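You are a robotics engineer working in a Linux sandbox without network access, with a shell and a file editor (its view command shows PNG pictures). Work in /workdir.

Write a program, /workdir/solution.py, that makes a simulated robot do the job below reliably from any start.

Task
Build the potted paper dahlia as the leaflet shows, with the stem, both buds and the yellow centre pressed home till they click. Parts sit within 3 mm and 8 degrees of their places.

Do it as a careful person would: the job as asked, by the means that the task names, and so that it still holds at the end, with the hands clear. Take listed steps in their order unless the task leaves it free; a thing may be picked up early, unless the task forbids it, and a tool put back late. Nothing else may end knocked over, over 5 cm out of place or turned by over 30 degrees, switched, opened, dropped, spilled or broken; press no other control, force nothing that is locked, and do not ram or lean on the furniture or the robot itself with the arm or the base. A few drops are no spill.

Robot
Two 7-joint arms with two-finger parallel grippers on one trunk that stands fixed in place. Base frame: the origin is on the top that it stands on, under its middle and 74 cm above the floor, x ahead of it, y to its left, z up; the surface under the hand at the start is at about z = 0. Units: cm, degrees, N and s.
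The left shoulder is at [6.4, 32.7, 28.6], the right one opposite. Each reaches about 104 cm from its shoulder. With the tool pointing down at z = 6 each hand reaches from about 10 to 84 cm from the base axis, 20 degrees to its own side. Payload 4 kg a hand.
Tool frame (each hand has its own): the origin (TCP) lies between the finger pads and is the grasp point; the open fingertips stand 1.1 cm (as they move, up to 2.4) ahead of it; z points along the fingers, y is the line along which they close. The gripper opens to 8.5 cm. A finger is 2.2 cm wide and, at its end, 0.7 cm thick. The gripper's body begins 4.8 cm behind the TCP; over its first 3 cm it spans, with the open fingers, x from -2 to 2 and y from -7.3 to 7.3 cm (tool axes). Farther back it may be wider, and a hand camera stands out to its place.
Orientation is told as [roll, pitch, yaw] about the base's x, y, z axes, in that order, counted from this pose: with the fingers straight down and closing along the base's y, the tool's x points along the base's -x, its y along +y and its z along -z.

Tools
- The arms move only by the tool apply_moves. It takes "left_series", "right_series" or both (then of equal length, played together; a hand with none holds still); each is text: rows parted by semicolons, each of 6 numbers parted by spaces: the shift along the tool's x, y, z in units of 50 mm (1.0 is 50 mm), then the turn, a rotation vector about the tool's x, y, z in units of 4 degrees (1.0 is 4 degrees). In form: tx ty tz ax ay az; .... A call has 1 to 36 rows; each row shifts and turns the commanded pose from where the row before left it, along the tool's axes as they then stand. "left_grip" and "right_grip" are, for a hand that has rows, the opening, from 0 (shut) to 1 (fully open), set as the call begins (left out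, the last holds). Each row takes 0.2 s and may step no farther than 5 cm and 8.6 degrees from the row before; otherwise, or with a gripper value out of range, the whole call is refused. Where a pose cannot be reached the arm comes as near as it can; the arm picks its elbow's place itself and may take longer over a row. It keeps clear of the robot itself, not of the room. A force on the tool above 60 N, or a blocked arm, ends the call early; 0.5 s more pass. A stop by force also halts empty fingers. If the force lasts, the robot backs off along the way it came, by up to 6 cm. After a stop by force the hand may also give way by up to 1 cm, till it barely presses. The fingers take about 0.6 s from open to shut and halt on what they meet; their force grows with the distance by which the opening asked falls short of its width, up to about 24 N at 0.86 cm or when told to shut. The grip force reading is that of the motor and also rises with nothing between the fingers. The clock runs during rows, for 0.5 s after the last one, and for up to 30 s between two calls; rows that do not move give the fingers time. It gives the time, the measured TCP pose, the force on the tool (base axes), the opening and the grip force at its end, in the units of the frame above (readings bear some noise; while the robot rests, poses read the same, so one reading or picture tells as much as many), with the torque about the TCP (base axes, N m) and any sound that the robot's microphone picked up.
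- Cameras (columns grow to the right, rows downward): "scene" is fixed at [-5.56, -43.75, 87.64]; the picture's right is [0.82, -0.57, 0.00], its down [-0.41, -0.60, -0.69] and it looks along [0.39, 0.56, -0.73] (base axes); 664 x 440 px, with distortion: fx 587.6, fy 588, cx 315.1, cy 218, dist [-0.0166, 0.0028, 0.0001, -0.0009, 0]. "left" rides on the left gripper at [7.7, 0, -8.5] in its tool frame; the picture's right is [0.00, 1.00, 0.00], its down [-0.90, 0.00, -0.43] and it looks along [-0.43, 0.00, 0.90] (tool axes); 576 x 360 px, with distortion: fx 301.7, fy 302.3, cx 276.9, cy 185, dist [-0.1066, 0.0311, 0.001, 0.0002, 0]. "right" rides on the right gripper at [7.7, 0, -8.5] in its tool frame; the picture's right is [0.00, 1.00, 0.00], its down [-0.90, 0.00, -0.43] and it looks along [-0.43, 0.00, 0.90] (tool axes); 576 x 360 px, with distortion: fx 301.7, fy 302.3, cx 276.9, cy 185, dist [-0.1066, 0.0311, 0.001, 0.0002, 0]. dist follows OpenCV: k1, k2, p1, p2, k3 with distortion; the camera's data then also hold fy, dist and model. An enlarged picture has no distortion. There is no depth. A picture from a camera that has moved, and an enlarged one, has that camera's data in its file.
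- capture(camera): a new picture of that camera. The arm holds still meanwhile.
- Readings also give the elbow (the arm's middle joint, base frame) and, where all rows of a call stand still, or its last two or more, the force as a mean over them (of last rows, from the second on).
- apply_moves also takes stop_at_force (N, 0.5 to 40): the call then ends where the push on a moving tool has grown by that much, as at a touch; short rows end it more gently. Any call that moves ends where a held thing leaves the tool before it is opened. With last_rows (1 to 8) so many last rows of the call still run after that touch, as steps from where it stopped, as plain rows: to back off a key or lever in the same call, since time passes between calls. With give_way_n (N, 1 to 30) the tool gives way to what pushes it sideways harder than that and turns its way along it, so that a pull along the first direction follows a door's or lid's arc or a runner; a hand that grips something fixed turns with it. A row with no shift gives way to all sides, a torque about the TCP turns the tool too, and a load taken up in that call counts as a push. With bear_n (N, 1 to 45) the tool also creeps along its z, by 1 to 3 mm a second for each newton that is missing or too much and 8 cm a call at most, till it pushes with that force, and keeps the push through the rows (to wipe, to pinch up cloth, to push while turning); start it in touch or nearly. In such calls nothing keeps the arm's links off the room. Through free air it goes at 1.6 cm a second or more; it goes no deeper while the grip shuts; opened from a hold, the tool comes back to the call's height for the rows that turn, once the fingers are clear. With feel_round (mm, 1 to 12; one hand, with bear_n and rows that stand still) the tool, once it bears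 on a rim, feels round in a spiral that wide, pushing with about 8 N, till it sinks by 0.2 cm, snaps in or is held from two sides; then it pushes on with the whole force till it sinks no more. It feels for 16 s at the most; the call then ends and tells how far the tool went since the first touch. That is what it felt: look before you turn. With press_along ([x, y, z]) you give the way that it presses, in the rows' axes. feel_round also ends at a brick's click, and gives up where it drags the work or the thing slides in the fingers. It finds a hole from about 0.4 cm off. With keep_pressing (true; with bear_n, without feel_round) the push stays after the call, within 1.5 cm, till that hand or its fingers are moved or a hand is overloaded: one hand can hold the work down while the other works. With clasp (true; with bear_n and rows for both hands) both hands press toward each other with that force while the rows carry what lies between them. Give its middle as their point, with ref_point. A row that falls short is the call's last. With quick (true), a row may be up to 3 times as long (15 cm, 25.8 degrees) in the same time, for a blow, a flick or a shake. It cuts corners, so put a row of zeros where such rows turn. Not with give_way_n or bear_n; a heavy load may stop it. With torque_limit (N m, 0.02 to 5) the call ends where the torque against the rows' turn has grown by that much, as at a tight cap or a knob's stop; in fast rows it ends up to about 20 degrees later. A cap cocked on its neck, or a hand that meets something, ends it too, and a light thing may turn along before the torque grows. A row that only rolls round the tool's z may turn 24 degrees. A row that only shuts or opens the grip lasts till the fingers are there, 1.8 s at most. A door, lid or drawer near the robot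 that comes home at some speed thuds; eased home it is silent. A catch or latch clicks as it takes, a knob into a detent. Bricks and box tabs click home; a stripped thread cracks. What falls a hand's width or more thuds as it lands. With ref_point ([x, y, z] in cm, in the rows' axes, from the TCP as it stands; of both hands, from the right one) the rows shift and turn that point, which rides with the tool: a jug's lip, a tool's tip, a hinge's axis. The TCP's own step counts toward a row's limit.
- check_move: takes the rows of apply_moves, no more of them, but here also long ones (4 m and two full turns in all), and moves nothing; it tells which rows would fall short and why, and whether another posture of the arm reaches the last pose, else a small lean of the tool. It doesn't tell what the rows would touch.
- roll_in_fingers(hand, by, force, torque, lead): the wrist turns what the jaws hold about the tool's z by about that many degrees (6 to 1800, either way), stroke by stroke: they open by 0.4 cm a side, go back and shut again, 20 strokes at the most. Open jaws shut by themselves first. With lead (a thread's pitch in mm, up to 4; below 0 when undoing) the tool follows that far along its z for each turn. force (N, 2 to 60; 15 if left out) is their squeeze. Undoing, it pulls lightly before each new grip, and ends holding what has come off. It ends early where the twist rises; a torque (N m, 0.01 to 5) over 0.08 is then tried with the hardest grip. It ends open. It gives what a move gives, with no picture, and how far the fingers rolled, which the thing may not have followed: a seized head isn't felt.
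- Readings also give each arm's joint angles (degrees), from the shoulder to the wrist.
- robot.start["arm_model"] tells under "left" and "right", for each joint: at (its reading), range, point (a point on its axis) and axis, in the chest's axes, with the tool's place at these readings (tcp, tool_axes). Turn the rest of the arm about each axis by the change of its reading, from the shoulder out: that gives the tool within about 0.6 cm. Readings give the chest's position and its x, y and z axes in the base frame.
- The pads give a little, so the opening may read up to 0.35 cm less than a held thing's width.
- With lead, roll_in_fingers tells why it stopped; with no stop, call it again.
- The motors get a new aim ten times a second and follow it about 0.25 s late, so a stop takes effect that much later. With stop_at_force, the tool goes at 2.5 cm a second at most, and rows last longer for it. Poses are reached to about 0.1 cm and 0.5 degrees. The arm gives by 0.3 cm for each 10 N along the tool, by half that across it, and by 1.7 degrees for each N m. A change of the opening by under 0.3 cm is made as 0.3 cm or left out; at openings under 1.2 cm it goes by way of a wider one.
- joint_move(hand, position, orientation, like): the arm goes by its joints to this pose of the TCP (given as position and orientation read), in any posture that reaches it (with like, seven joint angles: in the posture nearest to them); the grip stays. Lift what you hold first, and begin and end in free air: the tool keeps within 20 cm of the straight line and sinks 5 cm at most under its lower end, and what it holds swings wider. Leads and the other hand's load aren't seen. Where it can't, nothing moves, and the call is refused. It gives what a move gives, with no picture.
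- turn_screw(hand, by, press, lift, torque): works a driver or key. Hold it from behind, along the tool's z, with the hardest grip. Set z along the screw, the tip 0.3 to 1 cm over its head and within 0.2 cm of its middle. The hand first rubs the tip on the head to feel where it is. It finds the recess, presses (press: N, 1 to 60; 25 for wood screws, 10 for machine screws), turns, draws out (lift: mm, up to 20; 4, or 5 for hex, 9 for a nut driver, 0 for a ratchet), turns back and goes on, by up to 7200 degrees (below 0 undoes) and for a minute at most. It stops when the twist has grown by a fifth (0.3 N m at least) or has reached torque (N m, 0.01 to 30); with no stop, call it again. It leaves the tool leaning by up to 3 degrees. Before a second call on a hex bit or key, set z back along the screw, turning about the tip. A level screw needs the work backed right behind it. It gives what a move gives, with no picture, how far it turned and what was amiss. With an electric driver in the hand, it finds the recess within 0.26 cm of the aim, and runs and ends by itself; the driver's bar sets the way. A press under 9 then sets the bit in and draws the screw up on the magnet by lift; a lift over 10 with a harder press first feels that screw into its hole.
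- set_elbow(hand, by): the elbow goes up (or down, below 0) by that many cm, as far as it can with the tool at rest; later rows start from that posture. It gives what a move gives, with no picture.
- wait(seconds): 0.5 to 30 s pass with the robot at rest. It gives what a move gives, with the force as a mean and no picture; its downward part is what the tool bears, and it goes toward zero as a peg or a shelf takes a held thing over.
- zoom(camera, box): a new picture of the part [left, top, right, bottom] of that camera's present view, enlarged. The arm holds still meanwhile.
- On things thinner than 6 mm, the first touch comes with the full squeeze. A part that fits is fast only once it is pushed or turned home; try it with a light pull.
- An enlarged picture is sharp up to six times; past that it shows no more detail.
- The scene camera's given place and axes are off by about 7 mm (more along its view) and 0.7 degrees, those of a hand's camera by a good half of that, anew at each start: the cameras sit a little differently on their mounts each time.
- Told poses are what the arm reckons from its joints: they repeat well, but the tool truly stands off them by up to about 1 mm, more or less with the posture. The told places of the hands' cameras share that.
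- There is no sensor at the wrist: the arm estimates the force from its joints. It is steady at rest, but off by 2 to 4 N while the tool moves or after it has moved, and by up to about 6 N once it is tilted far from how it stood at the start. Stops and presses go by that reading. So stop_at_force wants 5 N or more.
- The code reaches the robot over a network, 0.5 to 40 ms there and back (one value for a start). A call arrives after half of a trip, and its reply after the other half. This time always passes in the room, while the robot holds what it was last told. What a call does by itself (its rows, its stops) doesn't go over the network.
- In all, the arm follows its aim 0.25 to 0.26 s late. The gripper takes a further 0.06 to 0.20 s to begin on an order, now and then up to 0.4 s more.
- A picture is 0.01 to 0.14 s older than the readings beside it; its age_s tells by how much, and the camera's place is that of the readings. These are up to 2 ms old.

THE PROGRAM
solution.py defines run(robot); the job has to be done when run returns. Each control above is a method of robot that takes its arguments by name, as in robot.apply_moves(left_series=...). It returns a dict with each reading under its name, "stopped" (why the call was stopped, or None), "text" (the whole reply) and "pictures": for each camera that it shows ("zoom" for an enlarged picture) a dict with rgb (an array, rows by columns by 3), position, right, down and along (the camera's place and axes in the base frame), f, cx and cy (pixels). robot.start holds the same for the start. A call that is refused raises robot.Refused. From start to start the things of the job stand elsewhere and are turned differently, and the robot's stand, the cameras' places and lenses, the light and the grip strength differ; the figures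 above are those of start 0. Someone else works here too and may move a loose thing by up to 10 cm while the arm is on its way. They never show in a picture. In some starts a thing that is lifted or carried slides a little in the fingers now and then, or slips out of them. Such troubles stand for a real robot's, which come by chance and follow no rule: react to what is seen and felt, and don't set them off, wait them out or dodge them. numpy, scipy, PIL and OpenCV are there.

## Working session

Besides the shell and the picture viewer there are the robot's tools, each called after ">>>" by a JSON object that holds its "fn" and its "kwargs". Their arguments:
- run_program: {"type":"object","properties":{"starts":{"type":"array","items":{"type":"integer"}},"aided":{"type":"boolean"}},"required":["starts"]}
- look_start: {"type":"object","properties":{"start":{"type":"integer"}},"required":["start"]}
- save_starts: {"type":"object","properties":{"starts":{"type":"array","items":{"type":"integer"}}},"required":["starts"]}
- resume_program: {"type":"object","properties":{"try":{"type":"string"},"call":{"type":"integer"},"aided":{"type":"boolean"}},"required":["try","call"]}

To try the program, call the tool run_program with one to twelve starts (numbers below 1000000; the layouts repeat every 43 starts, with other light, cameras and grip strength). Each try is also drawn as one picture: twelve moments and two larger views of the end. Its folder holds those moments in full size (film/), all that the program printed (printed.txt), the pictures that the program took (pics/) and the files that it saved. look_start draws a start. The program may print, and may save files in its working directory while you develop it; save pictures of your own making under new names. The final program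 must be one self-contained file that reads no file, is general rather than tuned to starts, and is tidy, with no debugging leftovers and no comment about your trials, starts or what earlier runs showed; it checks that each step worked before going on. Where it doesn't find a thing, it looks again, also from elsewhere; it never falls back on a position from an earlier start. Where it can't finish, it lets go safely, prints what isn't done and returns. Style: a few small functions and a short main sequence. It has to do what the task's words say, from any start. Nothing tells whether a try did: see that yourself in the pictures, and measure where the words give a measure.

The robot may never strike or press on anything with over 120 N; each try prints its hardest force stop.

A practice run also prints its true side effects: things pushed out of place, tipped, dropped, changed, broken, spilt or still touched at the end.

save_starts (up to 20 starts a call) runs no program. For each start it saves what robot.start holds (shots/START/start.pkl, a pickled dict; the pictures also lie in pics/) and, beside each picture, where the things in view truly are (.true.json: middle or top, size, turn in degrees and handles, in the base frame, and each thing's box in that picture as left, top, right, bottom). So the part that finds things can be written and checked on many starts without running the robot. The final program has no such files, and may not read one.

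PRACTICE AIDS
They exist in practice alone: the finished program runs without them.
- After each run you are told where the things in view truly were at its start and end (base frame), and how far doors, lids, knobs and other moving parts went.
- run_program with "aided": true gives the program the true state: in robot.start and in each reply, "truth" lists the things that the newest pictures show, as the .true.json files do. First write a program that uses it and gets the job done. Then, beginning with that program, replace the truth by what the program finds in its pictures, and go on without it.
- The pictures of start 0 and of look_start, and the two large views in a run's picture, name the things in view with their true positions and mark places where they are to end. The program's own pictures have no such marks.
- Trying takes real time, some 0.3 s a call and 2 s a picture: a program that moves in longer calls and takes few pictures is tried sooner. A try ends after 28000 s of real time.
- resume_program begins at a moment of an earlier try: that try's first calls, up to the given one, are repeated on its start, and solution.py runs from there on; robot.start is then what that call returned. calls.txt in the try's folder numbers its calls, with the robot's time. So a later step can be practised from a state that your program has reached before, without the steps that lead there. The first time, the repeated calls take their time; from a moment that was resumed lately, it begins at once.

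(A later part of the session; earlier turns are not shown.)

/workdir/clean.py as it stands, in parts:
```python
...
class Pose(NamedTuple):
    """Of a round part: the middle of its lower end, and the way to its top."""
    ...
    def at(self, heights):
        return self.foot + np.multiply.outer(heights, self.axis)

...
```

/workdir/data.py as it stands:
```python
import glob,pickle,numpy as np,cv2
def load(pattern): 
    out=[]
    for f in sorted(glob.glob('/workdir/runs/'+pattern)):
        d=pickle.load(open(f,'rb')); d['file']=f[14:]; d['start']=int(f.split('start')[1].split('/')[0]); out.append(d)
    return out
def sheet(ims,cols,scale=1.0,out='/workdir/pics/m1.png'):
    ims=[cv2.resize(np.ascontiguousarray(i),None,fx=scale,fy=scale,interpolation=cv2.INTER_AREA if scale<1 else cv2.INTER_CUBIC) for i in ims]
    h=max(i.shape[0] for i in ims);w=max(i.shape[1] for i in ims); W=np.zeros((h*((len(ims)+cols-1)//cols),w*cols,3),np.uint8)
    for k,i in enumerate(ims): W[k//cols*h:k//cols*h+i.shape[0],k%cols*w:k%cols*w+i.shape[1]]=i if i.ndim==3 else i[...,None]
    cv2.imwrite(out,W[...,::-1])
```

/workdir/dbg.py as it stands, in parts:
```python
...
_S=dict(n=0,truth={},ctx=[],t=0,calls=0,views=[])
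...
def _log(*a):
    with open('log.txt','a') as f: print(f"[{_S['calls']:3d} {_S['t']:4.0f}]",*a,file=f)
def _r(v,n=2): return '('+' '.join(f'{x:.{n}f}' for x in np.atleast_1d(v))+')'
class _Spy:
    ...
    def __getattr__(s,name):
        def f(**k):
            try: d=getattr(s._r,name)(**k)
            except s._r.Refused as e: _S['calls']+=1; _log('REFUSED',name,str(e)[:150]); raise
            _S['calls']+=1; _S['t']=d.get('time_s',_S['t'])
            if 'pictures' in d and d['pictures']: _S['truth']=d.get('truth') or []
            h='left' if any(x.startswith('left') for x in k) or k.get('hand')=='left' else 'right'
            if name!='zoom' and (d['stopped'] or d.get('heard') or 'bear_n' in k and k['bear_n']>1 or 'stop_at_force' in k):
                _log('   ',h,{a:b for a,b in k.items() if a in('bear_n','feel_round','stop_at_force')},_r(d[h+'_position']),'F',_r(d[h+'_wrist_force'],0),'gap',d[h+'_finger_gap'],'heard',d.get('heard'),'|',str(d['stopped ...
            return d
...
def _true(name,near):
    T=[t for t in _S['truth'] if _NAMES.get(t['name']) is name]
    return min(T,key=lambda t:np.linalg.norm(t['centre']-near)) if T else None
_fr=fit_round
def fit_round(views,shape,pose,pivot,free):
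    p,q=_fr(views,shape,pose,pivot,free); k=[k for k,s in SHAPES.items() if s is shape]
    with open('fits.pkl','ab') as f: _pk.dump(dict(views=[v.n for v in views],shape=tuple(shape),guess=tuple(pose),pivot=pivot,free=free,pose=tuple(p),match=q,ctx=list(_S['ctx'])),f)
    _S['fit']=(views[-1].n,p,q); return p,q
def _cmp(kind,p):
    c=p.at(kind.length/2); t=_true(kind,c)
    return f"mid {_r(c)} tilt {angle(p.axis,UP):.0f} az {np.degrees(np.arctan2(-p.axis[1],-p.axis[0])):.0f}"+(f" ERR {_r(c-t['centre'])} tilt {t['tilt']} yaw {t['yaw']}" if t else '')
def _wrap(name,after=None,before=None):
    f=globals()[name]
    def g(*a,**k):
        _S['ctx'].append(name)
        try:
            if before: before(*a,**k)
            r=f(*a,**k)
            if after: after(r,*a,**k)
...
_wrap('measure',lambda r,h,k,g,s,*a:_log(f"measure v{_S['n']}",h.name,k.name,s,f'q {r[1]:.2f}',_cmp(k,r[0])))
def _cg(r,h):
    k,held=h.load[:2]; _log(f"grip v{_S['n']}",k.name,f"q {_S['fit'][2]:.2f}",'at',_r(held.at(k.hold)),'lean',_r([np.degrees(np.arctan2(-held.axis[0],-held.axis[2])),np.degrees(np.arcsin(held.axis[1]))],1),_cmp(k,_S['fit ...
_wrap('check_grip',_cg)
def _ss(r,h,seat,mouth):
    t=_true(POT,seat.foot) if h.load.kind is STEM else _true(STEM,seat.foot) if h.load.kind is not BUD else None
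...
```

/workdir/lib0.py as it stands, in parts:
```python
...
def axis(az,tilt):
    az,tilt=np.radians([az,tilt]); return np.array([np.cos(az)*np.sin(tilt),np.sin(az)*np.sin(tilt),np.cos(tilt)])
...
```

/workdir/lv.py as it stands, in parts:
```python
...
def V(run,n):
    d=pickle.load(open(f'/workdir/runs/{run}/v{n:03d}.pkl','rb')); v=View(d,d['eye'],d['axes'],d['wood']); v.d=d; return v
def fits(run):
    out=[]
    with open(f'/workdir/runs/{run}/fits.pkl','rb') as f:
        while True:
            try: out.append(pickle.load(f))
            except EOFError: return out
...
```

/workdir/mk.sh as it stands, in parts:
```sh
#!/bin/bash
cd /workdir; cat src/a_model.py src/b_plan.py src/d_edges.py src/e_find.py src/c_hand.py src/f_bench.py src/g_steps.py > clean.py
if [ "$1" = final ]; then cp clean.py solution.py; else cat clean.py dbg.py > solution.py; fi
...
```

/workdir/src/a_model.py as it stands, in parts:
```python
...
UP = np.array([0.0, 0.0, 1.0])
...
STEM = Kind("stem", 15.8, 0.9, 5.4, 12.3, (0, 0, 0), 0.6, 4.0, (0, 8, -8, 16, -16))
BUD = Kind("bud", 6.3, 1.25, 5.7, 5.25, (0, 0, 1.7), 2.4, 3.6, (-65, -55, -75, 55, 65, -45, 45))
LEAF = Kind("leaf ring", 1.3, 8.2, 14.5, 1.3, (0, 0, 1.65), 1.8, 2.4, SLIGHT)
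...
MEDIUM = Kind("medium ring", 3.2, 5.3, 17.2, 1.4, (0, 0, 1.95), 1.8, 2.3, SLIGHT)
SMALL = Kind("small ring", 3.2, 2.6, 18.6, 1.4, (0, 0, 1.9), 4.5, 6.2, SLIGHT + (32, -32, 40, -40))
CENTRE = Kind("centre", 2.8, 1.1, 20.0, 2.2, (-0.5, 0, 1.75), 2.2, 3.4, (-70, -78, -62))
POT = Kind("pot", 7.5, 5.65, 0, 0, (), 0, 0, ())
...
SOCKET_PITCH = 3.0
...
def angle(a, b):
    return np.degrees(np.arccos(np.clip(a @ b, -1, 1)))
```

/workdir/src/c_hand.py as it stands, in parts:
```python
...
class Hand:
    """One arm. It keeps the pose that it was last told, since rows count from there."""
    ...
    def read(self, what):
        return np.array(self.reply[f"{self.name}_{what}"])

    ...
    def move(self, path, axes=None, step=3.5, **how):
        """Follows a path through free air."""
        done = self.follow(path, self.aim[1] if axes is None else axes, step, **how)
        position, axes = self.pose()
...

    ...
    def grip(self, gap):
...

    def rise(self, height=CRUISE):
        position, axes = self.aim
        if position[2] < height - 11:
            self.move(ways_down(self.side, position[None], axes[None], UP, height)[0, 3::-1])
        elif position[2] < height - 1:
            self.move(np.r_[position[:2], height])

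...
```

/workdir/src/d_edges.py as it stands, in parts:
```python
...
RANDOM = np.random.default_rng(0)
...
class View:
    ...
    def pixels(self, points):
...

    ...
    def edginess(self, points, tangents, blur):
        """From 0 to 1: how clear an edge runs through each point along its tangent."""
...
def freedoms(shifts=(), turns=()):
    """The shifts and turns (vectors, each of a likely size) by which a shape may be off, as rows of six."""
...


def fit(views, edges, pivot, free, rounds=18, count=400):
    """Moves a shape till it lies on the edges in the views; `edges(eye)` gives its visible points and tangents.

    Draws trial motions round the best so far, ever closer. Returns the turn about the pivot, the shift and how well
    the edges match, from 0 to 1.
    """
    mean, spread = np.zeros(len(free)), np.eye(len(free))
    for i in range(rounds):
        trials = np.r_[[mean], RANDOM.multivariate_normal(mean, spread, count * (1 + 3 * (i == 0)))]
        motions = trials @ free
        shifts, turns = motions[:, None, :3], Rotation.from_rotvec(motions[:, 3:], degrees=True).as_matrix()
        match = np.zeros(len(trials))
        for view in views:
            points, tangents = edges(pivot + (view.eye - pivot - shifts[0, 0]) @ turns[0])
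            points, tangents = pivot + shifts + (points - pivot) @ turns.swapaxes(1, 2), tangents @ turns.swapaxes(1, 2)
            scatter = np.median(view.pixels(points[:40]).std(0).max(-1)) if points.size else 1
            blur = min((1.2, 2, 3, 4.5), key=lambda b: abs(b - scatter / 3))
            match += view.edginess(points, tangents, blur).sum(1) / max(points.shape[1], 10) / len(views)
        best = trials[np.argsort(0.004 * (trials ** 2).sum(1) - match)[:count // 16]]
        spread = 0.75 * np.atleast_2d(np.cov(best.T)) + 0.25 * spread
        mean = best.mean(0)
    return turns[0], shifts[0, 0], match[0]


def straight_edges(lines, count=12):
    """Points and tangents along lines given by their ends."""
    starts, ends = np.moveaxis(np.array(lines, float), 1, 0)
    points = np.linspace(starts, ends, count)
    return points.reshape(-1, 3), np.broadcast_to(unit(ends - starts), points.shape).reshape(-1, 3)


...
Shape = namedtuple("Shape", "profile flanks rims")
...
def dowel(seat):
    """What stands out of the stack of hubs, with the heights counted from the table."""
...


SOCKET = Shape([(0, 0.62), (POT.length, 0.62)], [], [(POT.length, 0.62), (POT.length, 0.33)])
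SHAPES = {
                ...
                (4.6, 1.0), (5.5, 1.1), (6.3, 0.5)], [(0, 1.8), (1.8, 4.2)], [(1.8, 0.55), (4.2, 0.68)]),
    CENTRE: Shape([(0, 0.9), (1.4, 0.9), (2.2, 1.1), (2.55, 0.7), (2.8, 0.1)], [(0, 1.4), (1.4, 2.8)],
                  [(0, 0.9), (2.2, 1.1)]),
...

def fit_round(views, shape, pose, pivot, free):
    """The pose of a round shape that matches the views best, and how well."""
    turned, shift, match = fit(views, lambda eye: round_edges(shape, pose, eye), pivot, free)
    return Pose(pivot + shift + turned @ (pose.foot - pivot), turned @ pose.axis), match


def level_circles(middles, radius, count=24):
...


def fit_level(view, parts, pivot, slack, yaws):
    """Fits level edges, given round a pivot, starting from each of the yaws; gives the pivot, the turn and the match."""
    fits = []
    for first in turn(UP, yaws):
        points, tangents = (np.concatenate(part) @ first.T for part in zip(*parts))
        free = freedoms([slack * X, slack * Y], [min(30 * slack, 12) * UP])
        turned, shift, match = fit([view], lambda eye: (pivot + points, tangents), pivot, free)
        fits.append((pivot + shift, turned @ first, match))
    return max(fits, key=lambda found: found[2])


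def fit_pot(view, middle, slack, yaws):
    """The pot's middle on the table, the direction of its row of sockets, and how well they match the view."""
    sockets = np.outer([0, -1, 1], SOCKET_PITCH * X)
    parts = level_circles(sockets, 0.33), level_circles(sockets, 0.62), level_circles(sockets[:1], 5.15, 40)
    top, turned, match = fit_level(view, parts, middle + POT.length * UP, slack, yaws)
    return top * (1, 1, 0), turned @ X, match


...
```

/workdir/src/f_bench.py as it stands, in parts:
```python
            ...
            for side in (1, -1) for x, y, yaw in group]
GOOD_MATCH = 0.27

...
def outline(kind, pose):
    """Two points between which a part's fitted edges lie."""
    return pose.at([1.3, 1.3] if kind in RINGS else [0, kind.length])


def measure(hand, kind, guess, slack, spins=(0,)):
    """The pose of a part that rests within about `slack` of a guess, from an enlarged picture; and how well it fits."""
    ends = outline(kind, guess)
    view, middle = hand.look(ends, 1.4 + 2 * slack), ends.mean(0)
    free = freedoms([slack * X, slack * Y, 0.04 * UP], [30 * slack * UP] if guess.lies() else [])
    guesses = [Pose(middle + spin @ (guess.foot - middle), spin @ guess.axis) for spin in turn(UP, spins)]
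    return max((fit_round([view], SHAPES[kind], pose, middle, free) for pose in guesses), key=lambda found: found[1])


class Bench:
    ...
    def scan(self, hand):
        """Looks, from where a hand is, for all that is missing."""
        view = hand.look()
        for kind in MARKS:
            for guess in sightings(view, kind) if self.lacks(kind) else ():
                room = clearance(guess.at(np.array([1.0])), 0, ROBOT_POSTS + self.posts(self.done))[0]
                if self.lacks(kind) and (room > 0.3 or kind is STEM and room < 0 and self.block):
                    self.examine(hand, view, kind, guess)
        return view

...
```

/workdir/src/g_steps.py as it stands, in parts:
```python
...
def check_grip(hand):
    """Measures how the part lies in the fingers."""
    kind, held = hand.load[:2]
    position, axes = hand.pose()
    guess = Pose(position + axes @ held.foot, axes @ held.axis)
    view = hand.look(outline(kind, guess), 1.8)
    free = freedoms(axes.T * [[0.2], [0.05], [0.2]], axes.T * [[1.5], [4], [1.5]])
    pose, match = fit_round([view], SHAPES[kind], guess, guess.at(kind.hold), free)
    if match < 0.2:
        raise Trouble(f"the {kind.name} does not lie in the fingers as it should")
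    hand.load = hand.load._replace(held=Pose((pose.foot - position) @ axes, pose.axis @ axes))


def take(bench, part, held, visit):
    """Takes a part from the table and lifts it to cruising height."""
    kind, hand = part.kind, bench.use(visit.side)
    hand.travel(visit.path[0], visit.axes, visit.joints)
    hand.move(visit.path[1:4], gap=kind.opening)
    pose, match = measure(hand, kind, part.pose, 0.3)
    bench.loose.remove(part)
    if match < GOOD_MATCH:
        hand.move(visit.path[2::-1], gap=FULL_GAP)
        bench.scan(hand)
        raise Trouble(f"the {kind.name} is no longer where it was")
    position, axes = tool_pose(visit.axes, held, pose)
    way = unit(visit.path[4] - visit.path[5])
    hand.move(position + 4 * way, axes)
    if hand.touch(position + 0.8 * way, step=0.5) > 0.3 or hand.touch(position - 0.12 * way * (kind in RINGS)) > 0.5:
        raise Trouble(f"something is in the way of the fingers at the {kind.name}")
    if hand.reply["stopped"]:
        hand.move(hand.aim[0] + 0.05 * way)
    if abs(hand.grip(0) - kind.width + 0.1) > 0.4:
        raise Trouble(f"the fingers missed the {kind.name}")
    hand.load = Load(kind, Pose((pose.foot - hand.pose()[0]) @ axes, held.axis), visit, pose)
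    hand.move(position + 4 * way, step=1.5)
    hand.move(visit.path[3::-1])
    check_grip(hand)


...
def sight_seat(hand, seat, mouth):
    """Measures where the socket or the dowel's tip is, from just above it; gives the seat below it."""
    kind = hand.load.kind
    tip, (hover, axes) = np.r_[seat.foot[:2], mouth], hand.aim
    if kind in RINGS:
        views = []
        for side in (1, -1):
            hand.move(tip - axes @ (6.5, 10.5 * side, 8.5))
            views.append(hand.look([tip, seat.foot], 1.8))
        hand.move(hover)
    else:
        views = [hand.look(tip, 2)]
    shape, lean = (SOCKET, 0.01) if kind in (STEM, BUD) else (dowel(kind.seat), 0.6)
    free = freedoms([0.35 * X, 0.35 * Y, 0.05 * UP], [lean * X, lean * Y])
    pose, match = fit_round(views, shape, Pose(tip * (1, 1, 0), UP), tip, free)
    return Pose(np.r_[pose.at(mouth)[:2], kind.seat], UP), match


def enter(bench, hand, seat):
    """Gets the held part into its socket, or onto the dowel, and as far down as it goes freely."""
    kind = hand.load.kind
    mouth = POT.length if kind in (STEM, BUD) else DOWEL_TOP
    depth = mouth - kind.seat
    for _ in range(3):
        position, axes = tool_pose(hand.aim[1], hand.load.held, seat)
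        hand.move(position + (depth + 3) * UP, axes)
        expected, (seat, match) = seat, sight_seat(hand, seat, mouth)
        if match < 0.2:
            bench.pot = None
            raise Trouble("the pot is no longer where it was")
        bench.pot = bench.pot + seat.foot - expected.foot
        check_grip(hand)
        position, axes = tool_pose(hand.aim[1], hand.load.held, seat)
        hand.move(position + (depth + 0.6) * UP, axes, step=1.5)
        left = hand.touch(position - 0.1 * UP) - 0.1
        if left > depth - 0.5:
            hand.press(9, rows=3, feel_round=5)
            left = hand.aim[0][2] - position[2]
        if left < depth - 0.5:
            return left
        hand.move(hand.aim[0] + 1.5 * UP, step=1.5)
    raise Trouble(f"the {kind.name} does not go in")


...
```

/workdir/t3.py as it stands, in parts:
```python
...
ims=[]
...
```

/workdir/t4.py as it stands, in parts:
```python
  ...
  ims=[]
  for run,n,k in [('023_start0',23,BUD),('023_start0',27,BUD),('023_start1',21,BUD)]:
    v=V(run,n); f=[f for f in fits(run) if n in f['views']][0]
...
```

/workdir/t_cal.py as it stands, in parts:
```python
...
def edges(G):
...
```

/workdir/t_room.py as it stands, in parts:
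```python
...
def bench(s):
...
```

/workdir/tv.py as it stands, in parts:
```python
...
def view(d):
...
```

View /workdir/pics/m2.png

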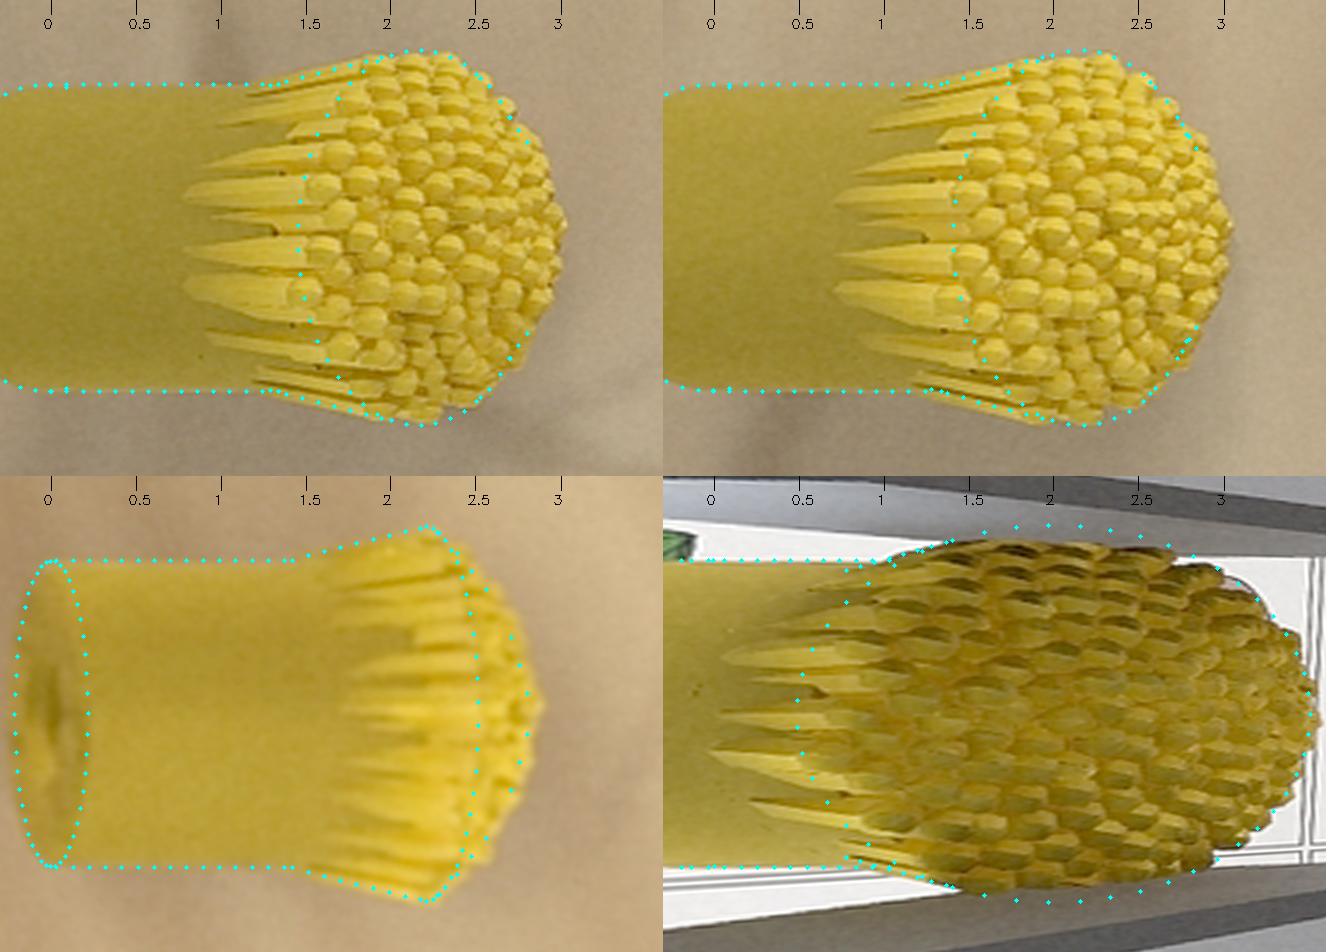

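View /workdir/pics/m1.png

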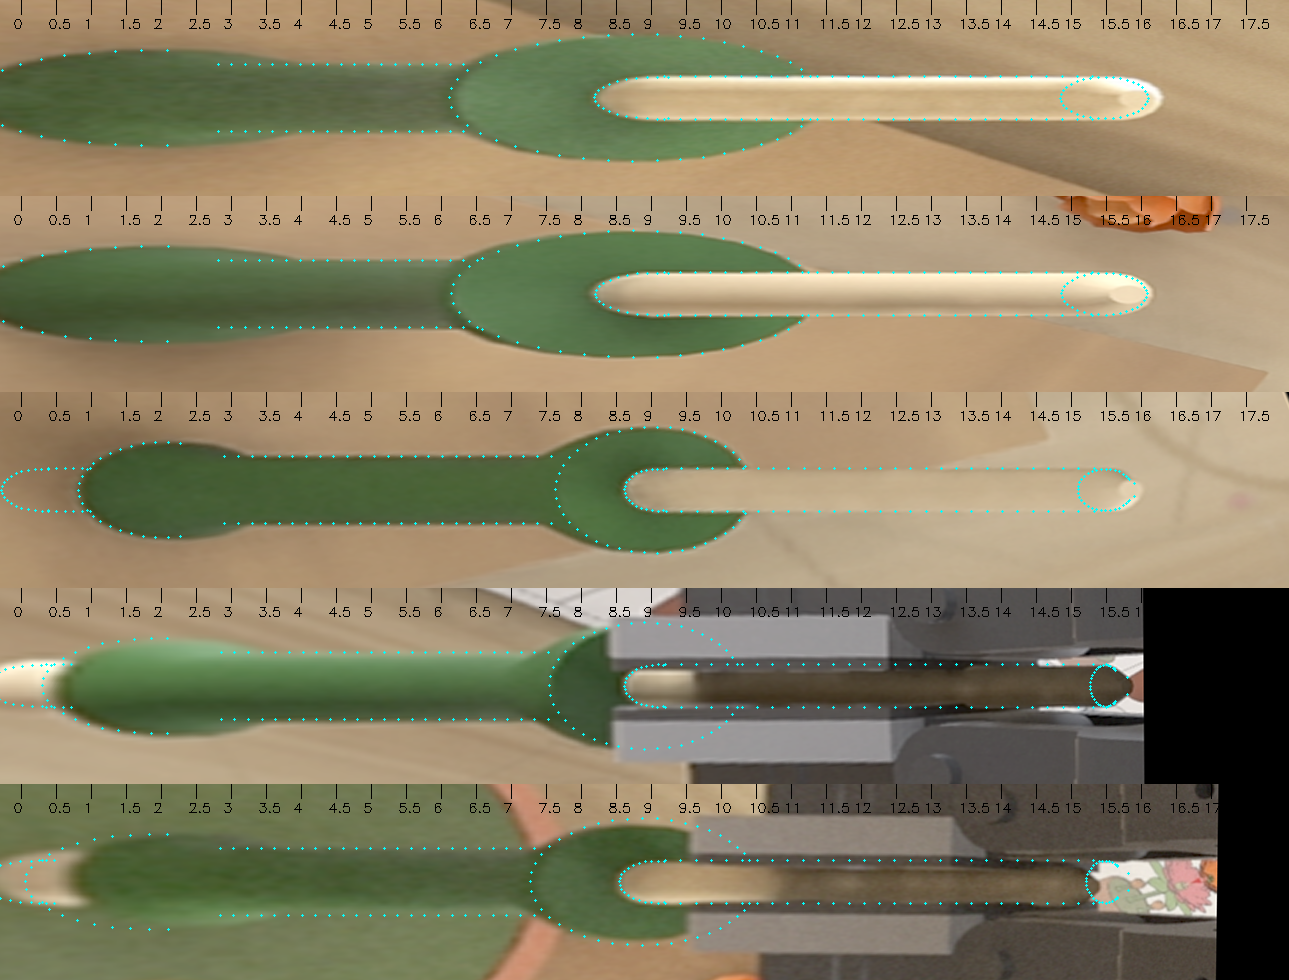

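```bash
cd /workdir && cat > t1.py <<'E'
from lv import *
for run,n in [('023_start0',21),('023_start1',31),('023_start0',25),('023_start0',29),('023_start1',35),('023_start1',39)]:
    v=V(run,n); f=[f for f in fits(run) if n in f['views']][0]; best=[]
    for R in np.arange(.56,.76,.02):
        sh=Shape([(0,.1),(7.5,.1)],[],[(7.5,R)])
        p,q=fit_round([v],sh,Pose(*f['pose']),f['pivot'],freedoms([.1*X,.1*Y])); best.append((q,R,p))
    q,R,p=max(best,key=lambda b:b[0]); out=[]
    for s in (7.5,7.45,7.4,7.35,7.3,7.25):
        qs=[(v.edginess(*level_circles([p.at(s)],r,40),1.2).mean(),r) for r in np.arange(.26,.56,.01)]; out.append('%.2f:%.2f/%.2f'%(s,*max(qs)[::-1]))
    print(run,n,'R %.2f q %.2f'%(R,q),*out)
E
python3 t1.py
```

```text
023_start0 21 R 0.74 q 0.58 7.50:0.41/0.56 7.45:0.41/0.71 7.40:0.41/0.74 7.35:0.41/0.65 7.30:0.40/0.52 7.25:0.45/0.47
023_start1 31 R 0.74 q 0.57 7.50:0.41/0.49 7.45:0.41/0.66 7.40:0.41/0.74 7.35:0.41/0.67 7.30:0.41/0.53 7.25:0.44/0.46
023_start0 25 R 0.62 q 0.58 7.50:0.30/0.39 7.45:0.31/0.65 7.40:0.31/0.71 7.35:0.31/0.52 7.30:0.34/0.47 7.25:0.32/0.37
023_start0 29 R 0.62 q 0.57 7.50:0.41/0.37 7.45:0.31/0.59 7.40:0.32/0.65 7.35:0.34/0.54 7.30:0.33/0.41 7.25:0.29/0.36
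023_start1 35 R 0.62 q 0.58 7.50:0.32/0.64 7.45:0.32/0.74 7.40:0.32/0.67 7.35:0.32/0.52 7.30:0.29/0.46 7.25:0.28/0.49
023_start1 39 R 0.64 q 0.50 7.50:0.43/0.37 7.45:0.32/0.47 7.40:0.32/0.58 7.35:0.32/0.57 7.30:0.31/0.51 7.25:0.30/0.46
```

```bash
cd /workdir && python3 - <<'E'
def sub(f,a,b):
    s=open(f).read(); assert a in s,(f,a); open(f,'w').write(s.replace(a,b))
d='src/d_edges.py'
s=open(d).read()
old=s[s.index("def fit(views"):s.index("def straight_edges")]
new='''def fit(view, edges, pivot, free, rounds=18, count=400):
    """Moves a shape till it lies on the edges in a view; `edges(eye)` gives its visible points and their tangents.

    Draws trial motions round the best so far, ever closer. Returns the turn about the pivot, the shift and how well
    the edges match, from 0 to 1.
    """
    mean, spread = np.zeros(len(free)), np.eye(len(free))
    for i in range(rounds):
        trials = np.r_[[mean], RANDOM.multivariate_normal(mean, spread, count * (1 + 3 * (i == 0)))]
        motions = trials @ free
        shifts, turns = motions[:, None, :3], Rotation.from_rotvec(motions[:, 3:], degrees=True).as_matrix()
        points, tangents = edges(pivot + (view.eye - pivot - shifts[0, 0]) @ turns[0])
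        points, tangents = pivot + shifts + (points - pivot) @ turns.swapaxes(1, 2), tangents @ turns.swapaxes(1, 2)
        scatter = np.median(view.pixels(points[:40]).std(0).max(-1)) if points.size else 1
        blur = min((1.2, 2, 3, 4.5), key=lambda b: abs(b - scatter / 3))
        match = view.edginess(points, tangents, blur).sum(1) / max(points.shape[1], 30)
        best = trials[np.argsort(0.004 * (trials ** 2).sum(1) - match)[:count // 16]]
        spread = 0.75 * np.atleast_2d(np.cov(best.T)) + 0.25 * spread
        mean = best.mean(0)
    return turns[0], shifts[0, 0], match[0]


'''
s=s.replace(old,new)
old=s[s.index("SOCKET = Shape"):s.index("    CENTRE: Shape")]
new='''def socket(bore):
    return Shape([(0, 0), (1, 0)], [], [(POT.length, bore + 0.32), (POT.length - 0.1, bore)])


SOCKETS = {STEM: socket(0.41), BUD: socket(0.315)}
SHAPES = {
    STEM: Shape([(0, 0.2), (0.25, 0.39), (2.09, 0.39), (2.1, 0.68), (2.5, 0.68), (2.9, 0.48), (8.2, 0.48), (8.9, 0.9),
                 (9.09, 0.9), (9.1, 0.3), (15.6, 0.3), (15.8, 0.15)], [(0, 2), (2.9, 8.2), (9.2, 15.8)],
                [(0, 0.2), (0.25, 0.39), (2.1, 0.68), (9.09, 0.9), (9.1, 0.3), (15.6, 0.3)]),
    BUD: Shape([(0, 0.12), (0.25, 0.3), (1.79, 0.3), (1.8, 0.55), (2, 0.55), (2.4, 0.35), (3.45, 0.35), (4.15, 0.7),
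                (4.6, 0.95), (5.5, 1.1), (6.3, 0.5)], [(0, 1.8), (1.8, 4.15)],
               [(0, 0.12), (0.25, 0.3), (1.8, 0.55), (4.15, 0.7)]),
'''
s=s.replace(old,new)
s=s.replace('''def fit_round(views, shape, pose, pivot, free):
    """The pose of a round shape that matches the views best, and how well."""
    turned, shift, match = fit(views,''','''def fit_round(view, shape, pose, pivot, free):
    """The pose of a round shape that matches the view best, and how well."""
    turned, shift, match = fit(view,''')
s=s.replace("fit([view],","fit(view,")
s=s.replace("""    sockets = np.outer([0, -1, 1], SOCKET_PITCH * X)
    parts = level_circles(sockets, 0.33), level_circles(sockets, 0.62), level_circles(sockets[:1], 5.15, 40)
""","""    sides = np.outer([-1, 1], SOCKET_PITCH * X)
    parts = level_circles(sides, 0.32), level_circles(sides, 0.63), level_circles([0 * X], 0.73), level_circles([0 * X], 5.15, 40)
""")
open(d,'w').write(s)
f='src/f_bench.py'
sub(f,"fit_round([view],","fit_round(view,")
sub(f,"[0, kind.length])\n\n\ndef measure","[0, min(kind.length, 11)])\n\n\ndef measure")
sub(f,"(room > 0.3 or kind is STEM and room < 0 and self.block)","(room > 0.3 or kind is STEM)")
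sub(f,"GOOD_MATCH = 0.27","GOOD_MATCH = 0.22")
c='src/c_hand.py'
sub(c,'''    def rise(self''','''    def squeeze(self, width, force):
        """Shuts the fingers on a thing of about this width till they press with about this force; gives the gap."""
        asked, felt = width + 0.35, 0
        while felt < force - 5 and asked > max(width - 1, 0):
            asked = max(asked - max((force - felt) / 36, 0.3), 0)
            self.grip(asked)
            felt = self.read("finger_force")
        return self.read("finger_gap")

    def rise(self''')
g='src/g_steps.py'
sub(g,'''    pose, match = fit_round([view], SHAPES[kind], guess, guess.at(kind.hold), free)
    if match < 0.2:''','''    guesses = [Pose(guess.foot - slide * UP, guess.axis) for slide in (0, 0.4, 0.8, 1.2, 1.6)]
    pose, match = max((fit_round(view, SHAPES[kind], guess, guess.at(kind.hold), free) for guess in guesses),
                      key=lambda found: found[1])
    if match < 0.15:''')
sub(g,"axes.T * [[0.2], [0.05], [0.2]], axes.T * [[1.5], [4], [1.5]]","axes.T * [[0.2], [0.04], [0.2]], axes.T * [[1], [4], [1]]")
sub(g,"    if abs(hand.grip(0) - kind.width + 0.1) > 0.4:","    gap = hand.squeeze(kind.width, 17) if kind in (BUD, SMALL) else hand.grip(0)\n    if abs(gap - kind.width + 0.1) > 0.45:")
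s=open(g).read()
old=s[s.index("    shape, lean = (SOCKET"):s.index("def enter")]
new='''    shape, free = SOCKETS.get(kind) or dowel(kind.seat), freedoms([0.35 * X, 0.35 * Y])
    poses, matches = zip(*(fit_round(view, shape, Pose(tip * (1, 1, 0), UP), tip, free) for view in views))
    return Pose(np.mean([pose.foot for pose in poses], 0) + kind.seat * UP, UP), min(matches)


'''
s=s.replace(old,new).replace("if match < 0.2:\n            bench.pot = None","if match < 0.15:\n            bench.pot = None")
open(g,'w').write(s)
sub('src/a_model.py',"(-65, -55, -75, 55, 65, -45, 45))","(-68, -76, -60, 60, 68, 50))")
sub('src/a_model.py',"(0, 0, 1.9), 4.5, 6.2","(0, 0, 1.9), 4.8, 6.2")
# debug
b='dbg.py'
s=open(b).read()
old=s[s.index("_fr=fit_round"):s.index("def _cmp")]
s=s.replace(old,'''_fr=fit_round
def fit_round(view,shape,pose,pivot,free):
    p,q=_fr(view,shape,pose,pivot,free)
    with open('fits.pkl','ab') as f: _pk.dump(dict(views=[view.n],shape=tuple(shape),guess=tuple(pose),pivot=pivot,free=free,pose=tuple(p),match=q,ctx=list(_S['ctx'])),f)
    if _S.get('fit',(0,))[0]!=view.n or q>_S['fit'][2]: _S['fit']=(view.n,p,q)
    return p,q
_fc=fit_camera
def fit_camera(v):
    r=_fc(v); _S['n']+=1
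    _pk.dump(dict(rgb=v.rgb.astype(np.uint8),f=v.focus,cx=v.middle[0],cy=v.middle[1],eye=v.eye,axes=v.axes,wood=None,ctx=['cal'],mount=r),open(f"v{_S['n']:03d}.pkl",'wb')); return r
_sq=Hand.squeeze
def _sq2(s,w,f):
    g=_sq(s,w,f); _log('   squeezed gap',g,'force',s.read('finger_force')); return g
Hand.squeeze=_sq2
''')
old=s[s.index("def _cg"):s.index("_wrap('check_grip'")]
s=s.replace(old,'''def _cg(r,h):
    k,held=h.load[:2]; P,A=h.pose(); c=P+A@held.at(k.length/2); t=_true(k,c)
    _log(f"grip v{_S['n']}",k.name,f"q {_S['fit'][2]:.2f}",'F',h.read('finger_force'),'gap',h.read('finger_gap'),'at',_r(held.at(k.hold)),'lean',_r([np.degrees(np.arctan2(-held.axis[0],-held.axis[2])),np.degrees(np.arcsin(held.axis[1]))],1),f"tilt {angle(A@held.axis,UP):.0f}",*(['TRUE',_r((t['centre']-P)@A),'tilt',t['tilt'],'err',_r((c-t['centre'])@A)] if t else []))
''')
s=s.replace("str(d['stopped'])[:110]","str(d['stopped']).replace('the force on the tool changed by as much as was asked','FORCE').split(';')[0][:90]")
s=s.replace("or 'stop_at_force' in k):","):")
open(b,'w').write(s)
sub(g,"    hand.move(position + 4 * way, step=1.5)\n    hand.move(visit.path[3::-1])\n    check_grip","    check_grip(hand)  # DEBUG\n    hand.move(position + 4 * way, step=1.5)\n    check_grip(hand)  # DEBUG\n    hand.move(visit.path[3::-1])\n    check_grip")
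E
sed -i 's/fit_round(\[v\]/fit_round(v/g' t3.py t4.py; ./mk.sh; python3 t3.py stem,bud,centre 023_start0 023_start1
```

```text
1003 clean.py
start0 [20] stem q 0.26 at [-0.   -0.01  0.13] err [ 0.22 -0.01 -1.33] tilt 2.4 q 0.27 at [-0.01 -0.01  0.14] err [ 0.21 -0.01 -1.32] tilt 2.4 true 0
start0 [22] stem q 0.33 at [ 0.56 -0.04  0.38] err [ 0.61 -0.05 -1.05] tilt 1.5 q 0.33 at [ 0.56 -0.04  0.38] err [ 0.61 -0.05 -1.05] tilt 1.5 true 0
start0 [24] bud q 0.48 at [-0.19 -0.01  1.9 ] err [0.02 0.03 0.07] tilt 79.8 q 0.48 at [-0.19 -0.01  1.9 ] err [0.01 0.03 0.07] tilt 79.8 true 79
start0 [26] bud q 0.46 at [-0.28 -0.01  2.04] err [-0.09  0.03  0.22] tilt 3.6 q 0.46 at [-0.27 -0.01  2.04] err [-0.09  0.03  0.22] tilt 3.7 true 5
start0 [28] bud q 0.55 at [-0.27  0.01  1.84] err [-0.06 -0.01  0.17] tilt 79.3 q 0.55 at [-0.27  0.01  1.84] err [-0.06 -0.01  0.17] tilt 79.3 true 79
start0 [30] bud q 0.48 at [-0.28  0.03  1.99] err [-0.06 -0.06  0.27] tilt 0.6 q 0.48 at [-0.28  0.03  1.99] err [-0.06 -0.06  0.26] tilt 0.6 true 1
start1 [22] bud q 0.32 at [-0.03 -0.09  1.81] err [-0.09 -0.09  0.16] tilt 78.3 q 0.32 at [-0.03 -0.09  1.81] err [-0.09 -0.09  0.16] tilt 78.3 true 80
start1 [26] centr q 0.48 at [-0.51  0.01  1.5 ] err [ 0.17  0.06 -0.13] tilt 81.2 q 0.48 at [-0.51  0.01  1.5 ] err [ 0.17  0.06 -0.13] tilt 81.2 true 83
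start1 [30] stem q 0.38 at [-0.06 -0.    0.15] err [-0.    0.04  0.05] tilt 0.4 q 0.38 at [-0.06 -0.    0.15] err [-0.    0.04  0.05] tilt 0.4 true 0
start1 [32] stem q 0.34 at [-0.03  0.    0.12] err [ 0.05 -0.01  0.02] tilt 0.6 q 0.34 at [-0.03  0.    0.12] err [ 0.05 -0.01  0.02] tilt 0.6 true 1
start1 [34] bud q 0.22 at [-0.34 -0.11  1.73] err [-0.05 -0.1   0.13] tilt 73.5 q 0.19 at [-0.12 -0.02  1.7 ] err [ 0.13 -0.01  0.04] tilt 75.3 true 79
start1 [36] bud q 0.24 at [-0.02 -0.07  1.74] err [ 0.04 -0.08  0.02] tilt 4.2 q 0.24 at [-0.01 -0.07  1.74] err [ 0.04 -0.08  0.02] tilt 4.2 true 4
start1 [38] bud q 0.29 at [-0.29  0.09  1.77] err [0.07 0.03 0.09] tilt 81.2 q 0.29 at [-0.3   0.09  1.78] err [0.06 0.03 0.09] tilt 81.2 true 81
start1 [40] bud q 0.42 at [-0.86  0.06  1.45] err [-0.34 -0.02  0.14] tilt 7.2 q 0.42 at [-0.86  0.06  1.45] err [-0.33 -0.02  0.14] tilt 7.2 true 4
start1 [75] centr q 0.17 at [-0.69  0.05  1.71] err [-0.08 -0.09  0.01] tilt 81.5 q 0.25 at [-0.47  0.11  1.56] err [ 0.14 -0.01 -0.16] tilt 83.4 true 77
start1 [77] centr q 0.26 at [-0.71  0.08  1.49] err [ 0.12  0.   -0.11] tilt 4.3 q 0.26 at [-0.72  0.08  1.5 ] err [ 0.11  0.   -0.1 ] tilt 4.4 true 12
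```

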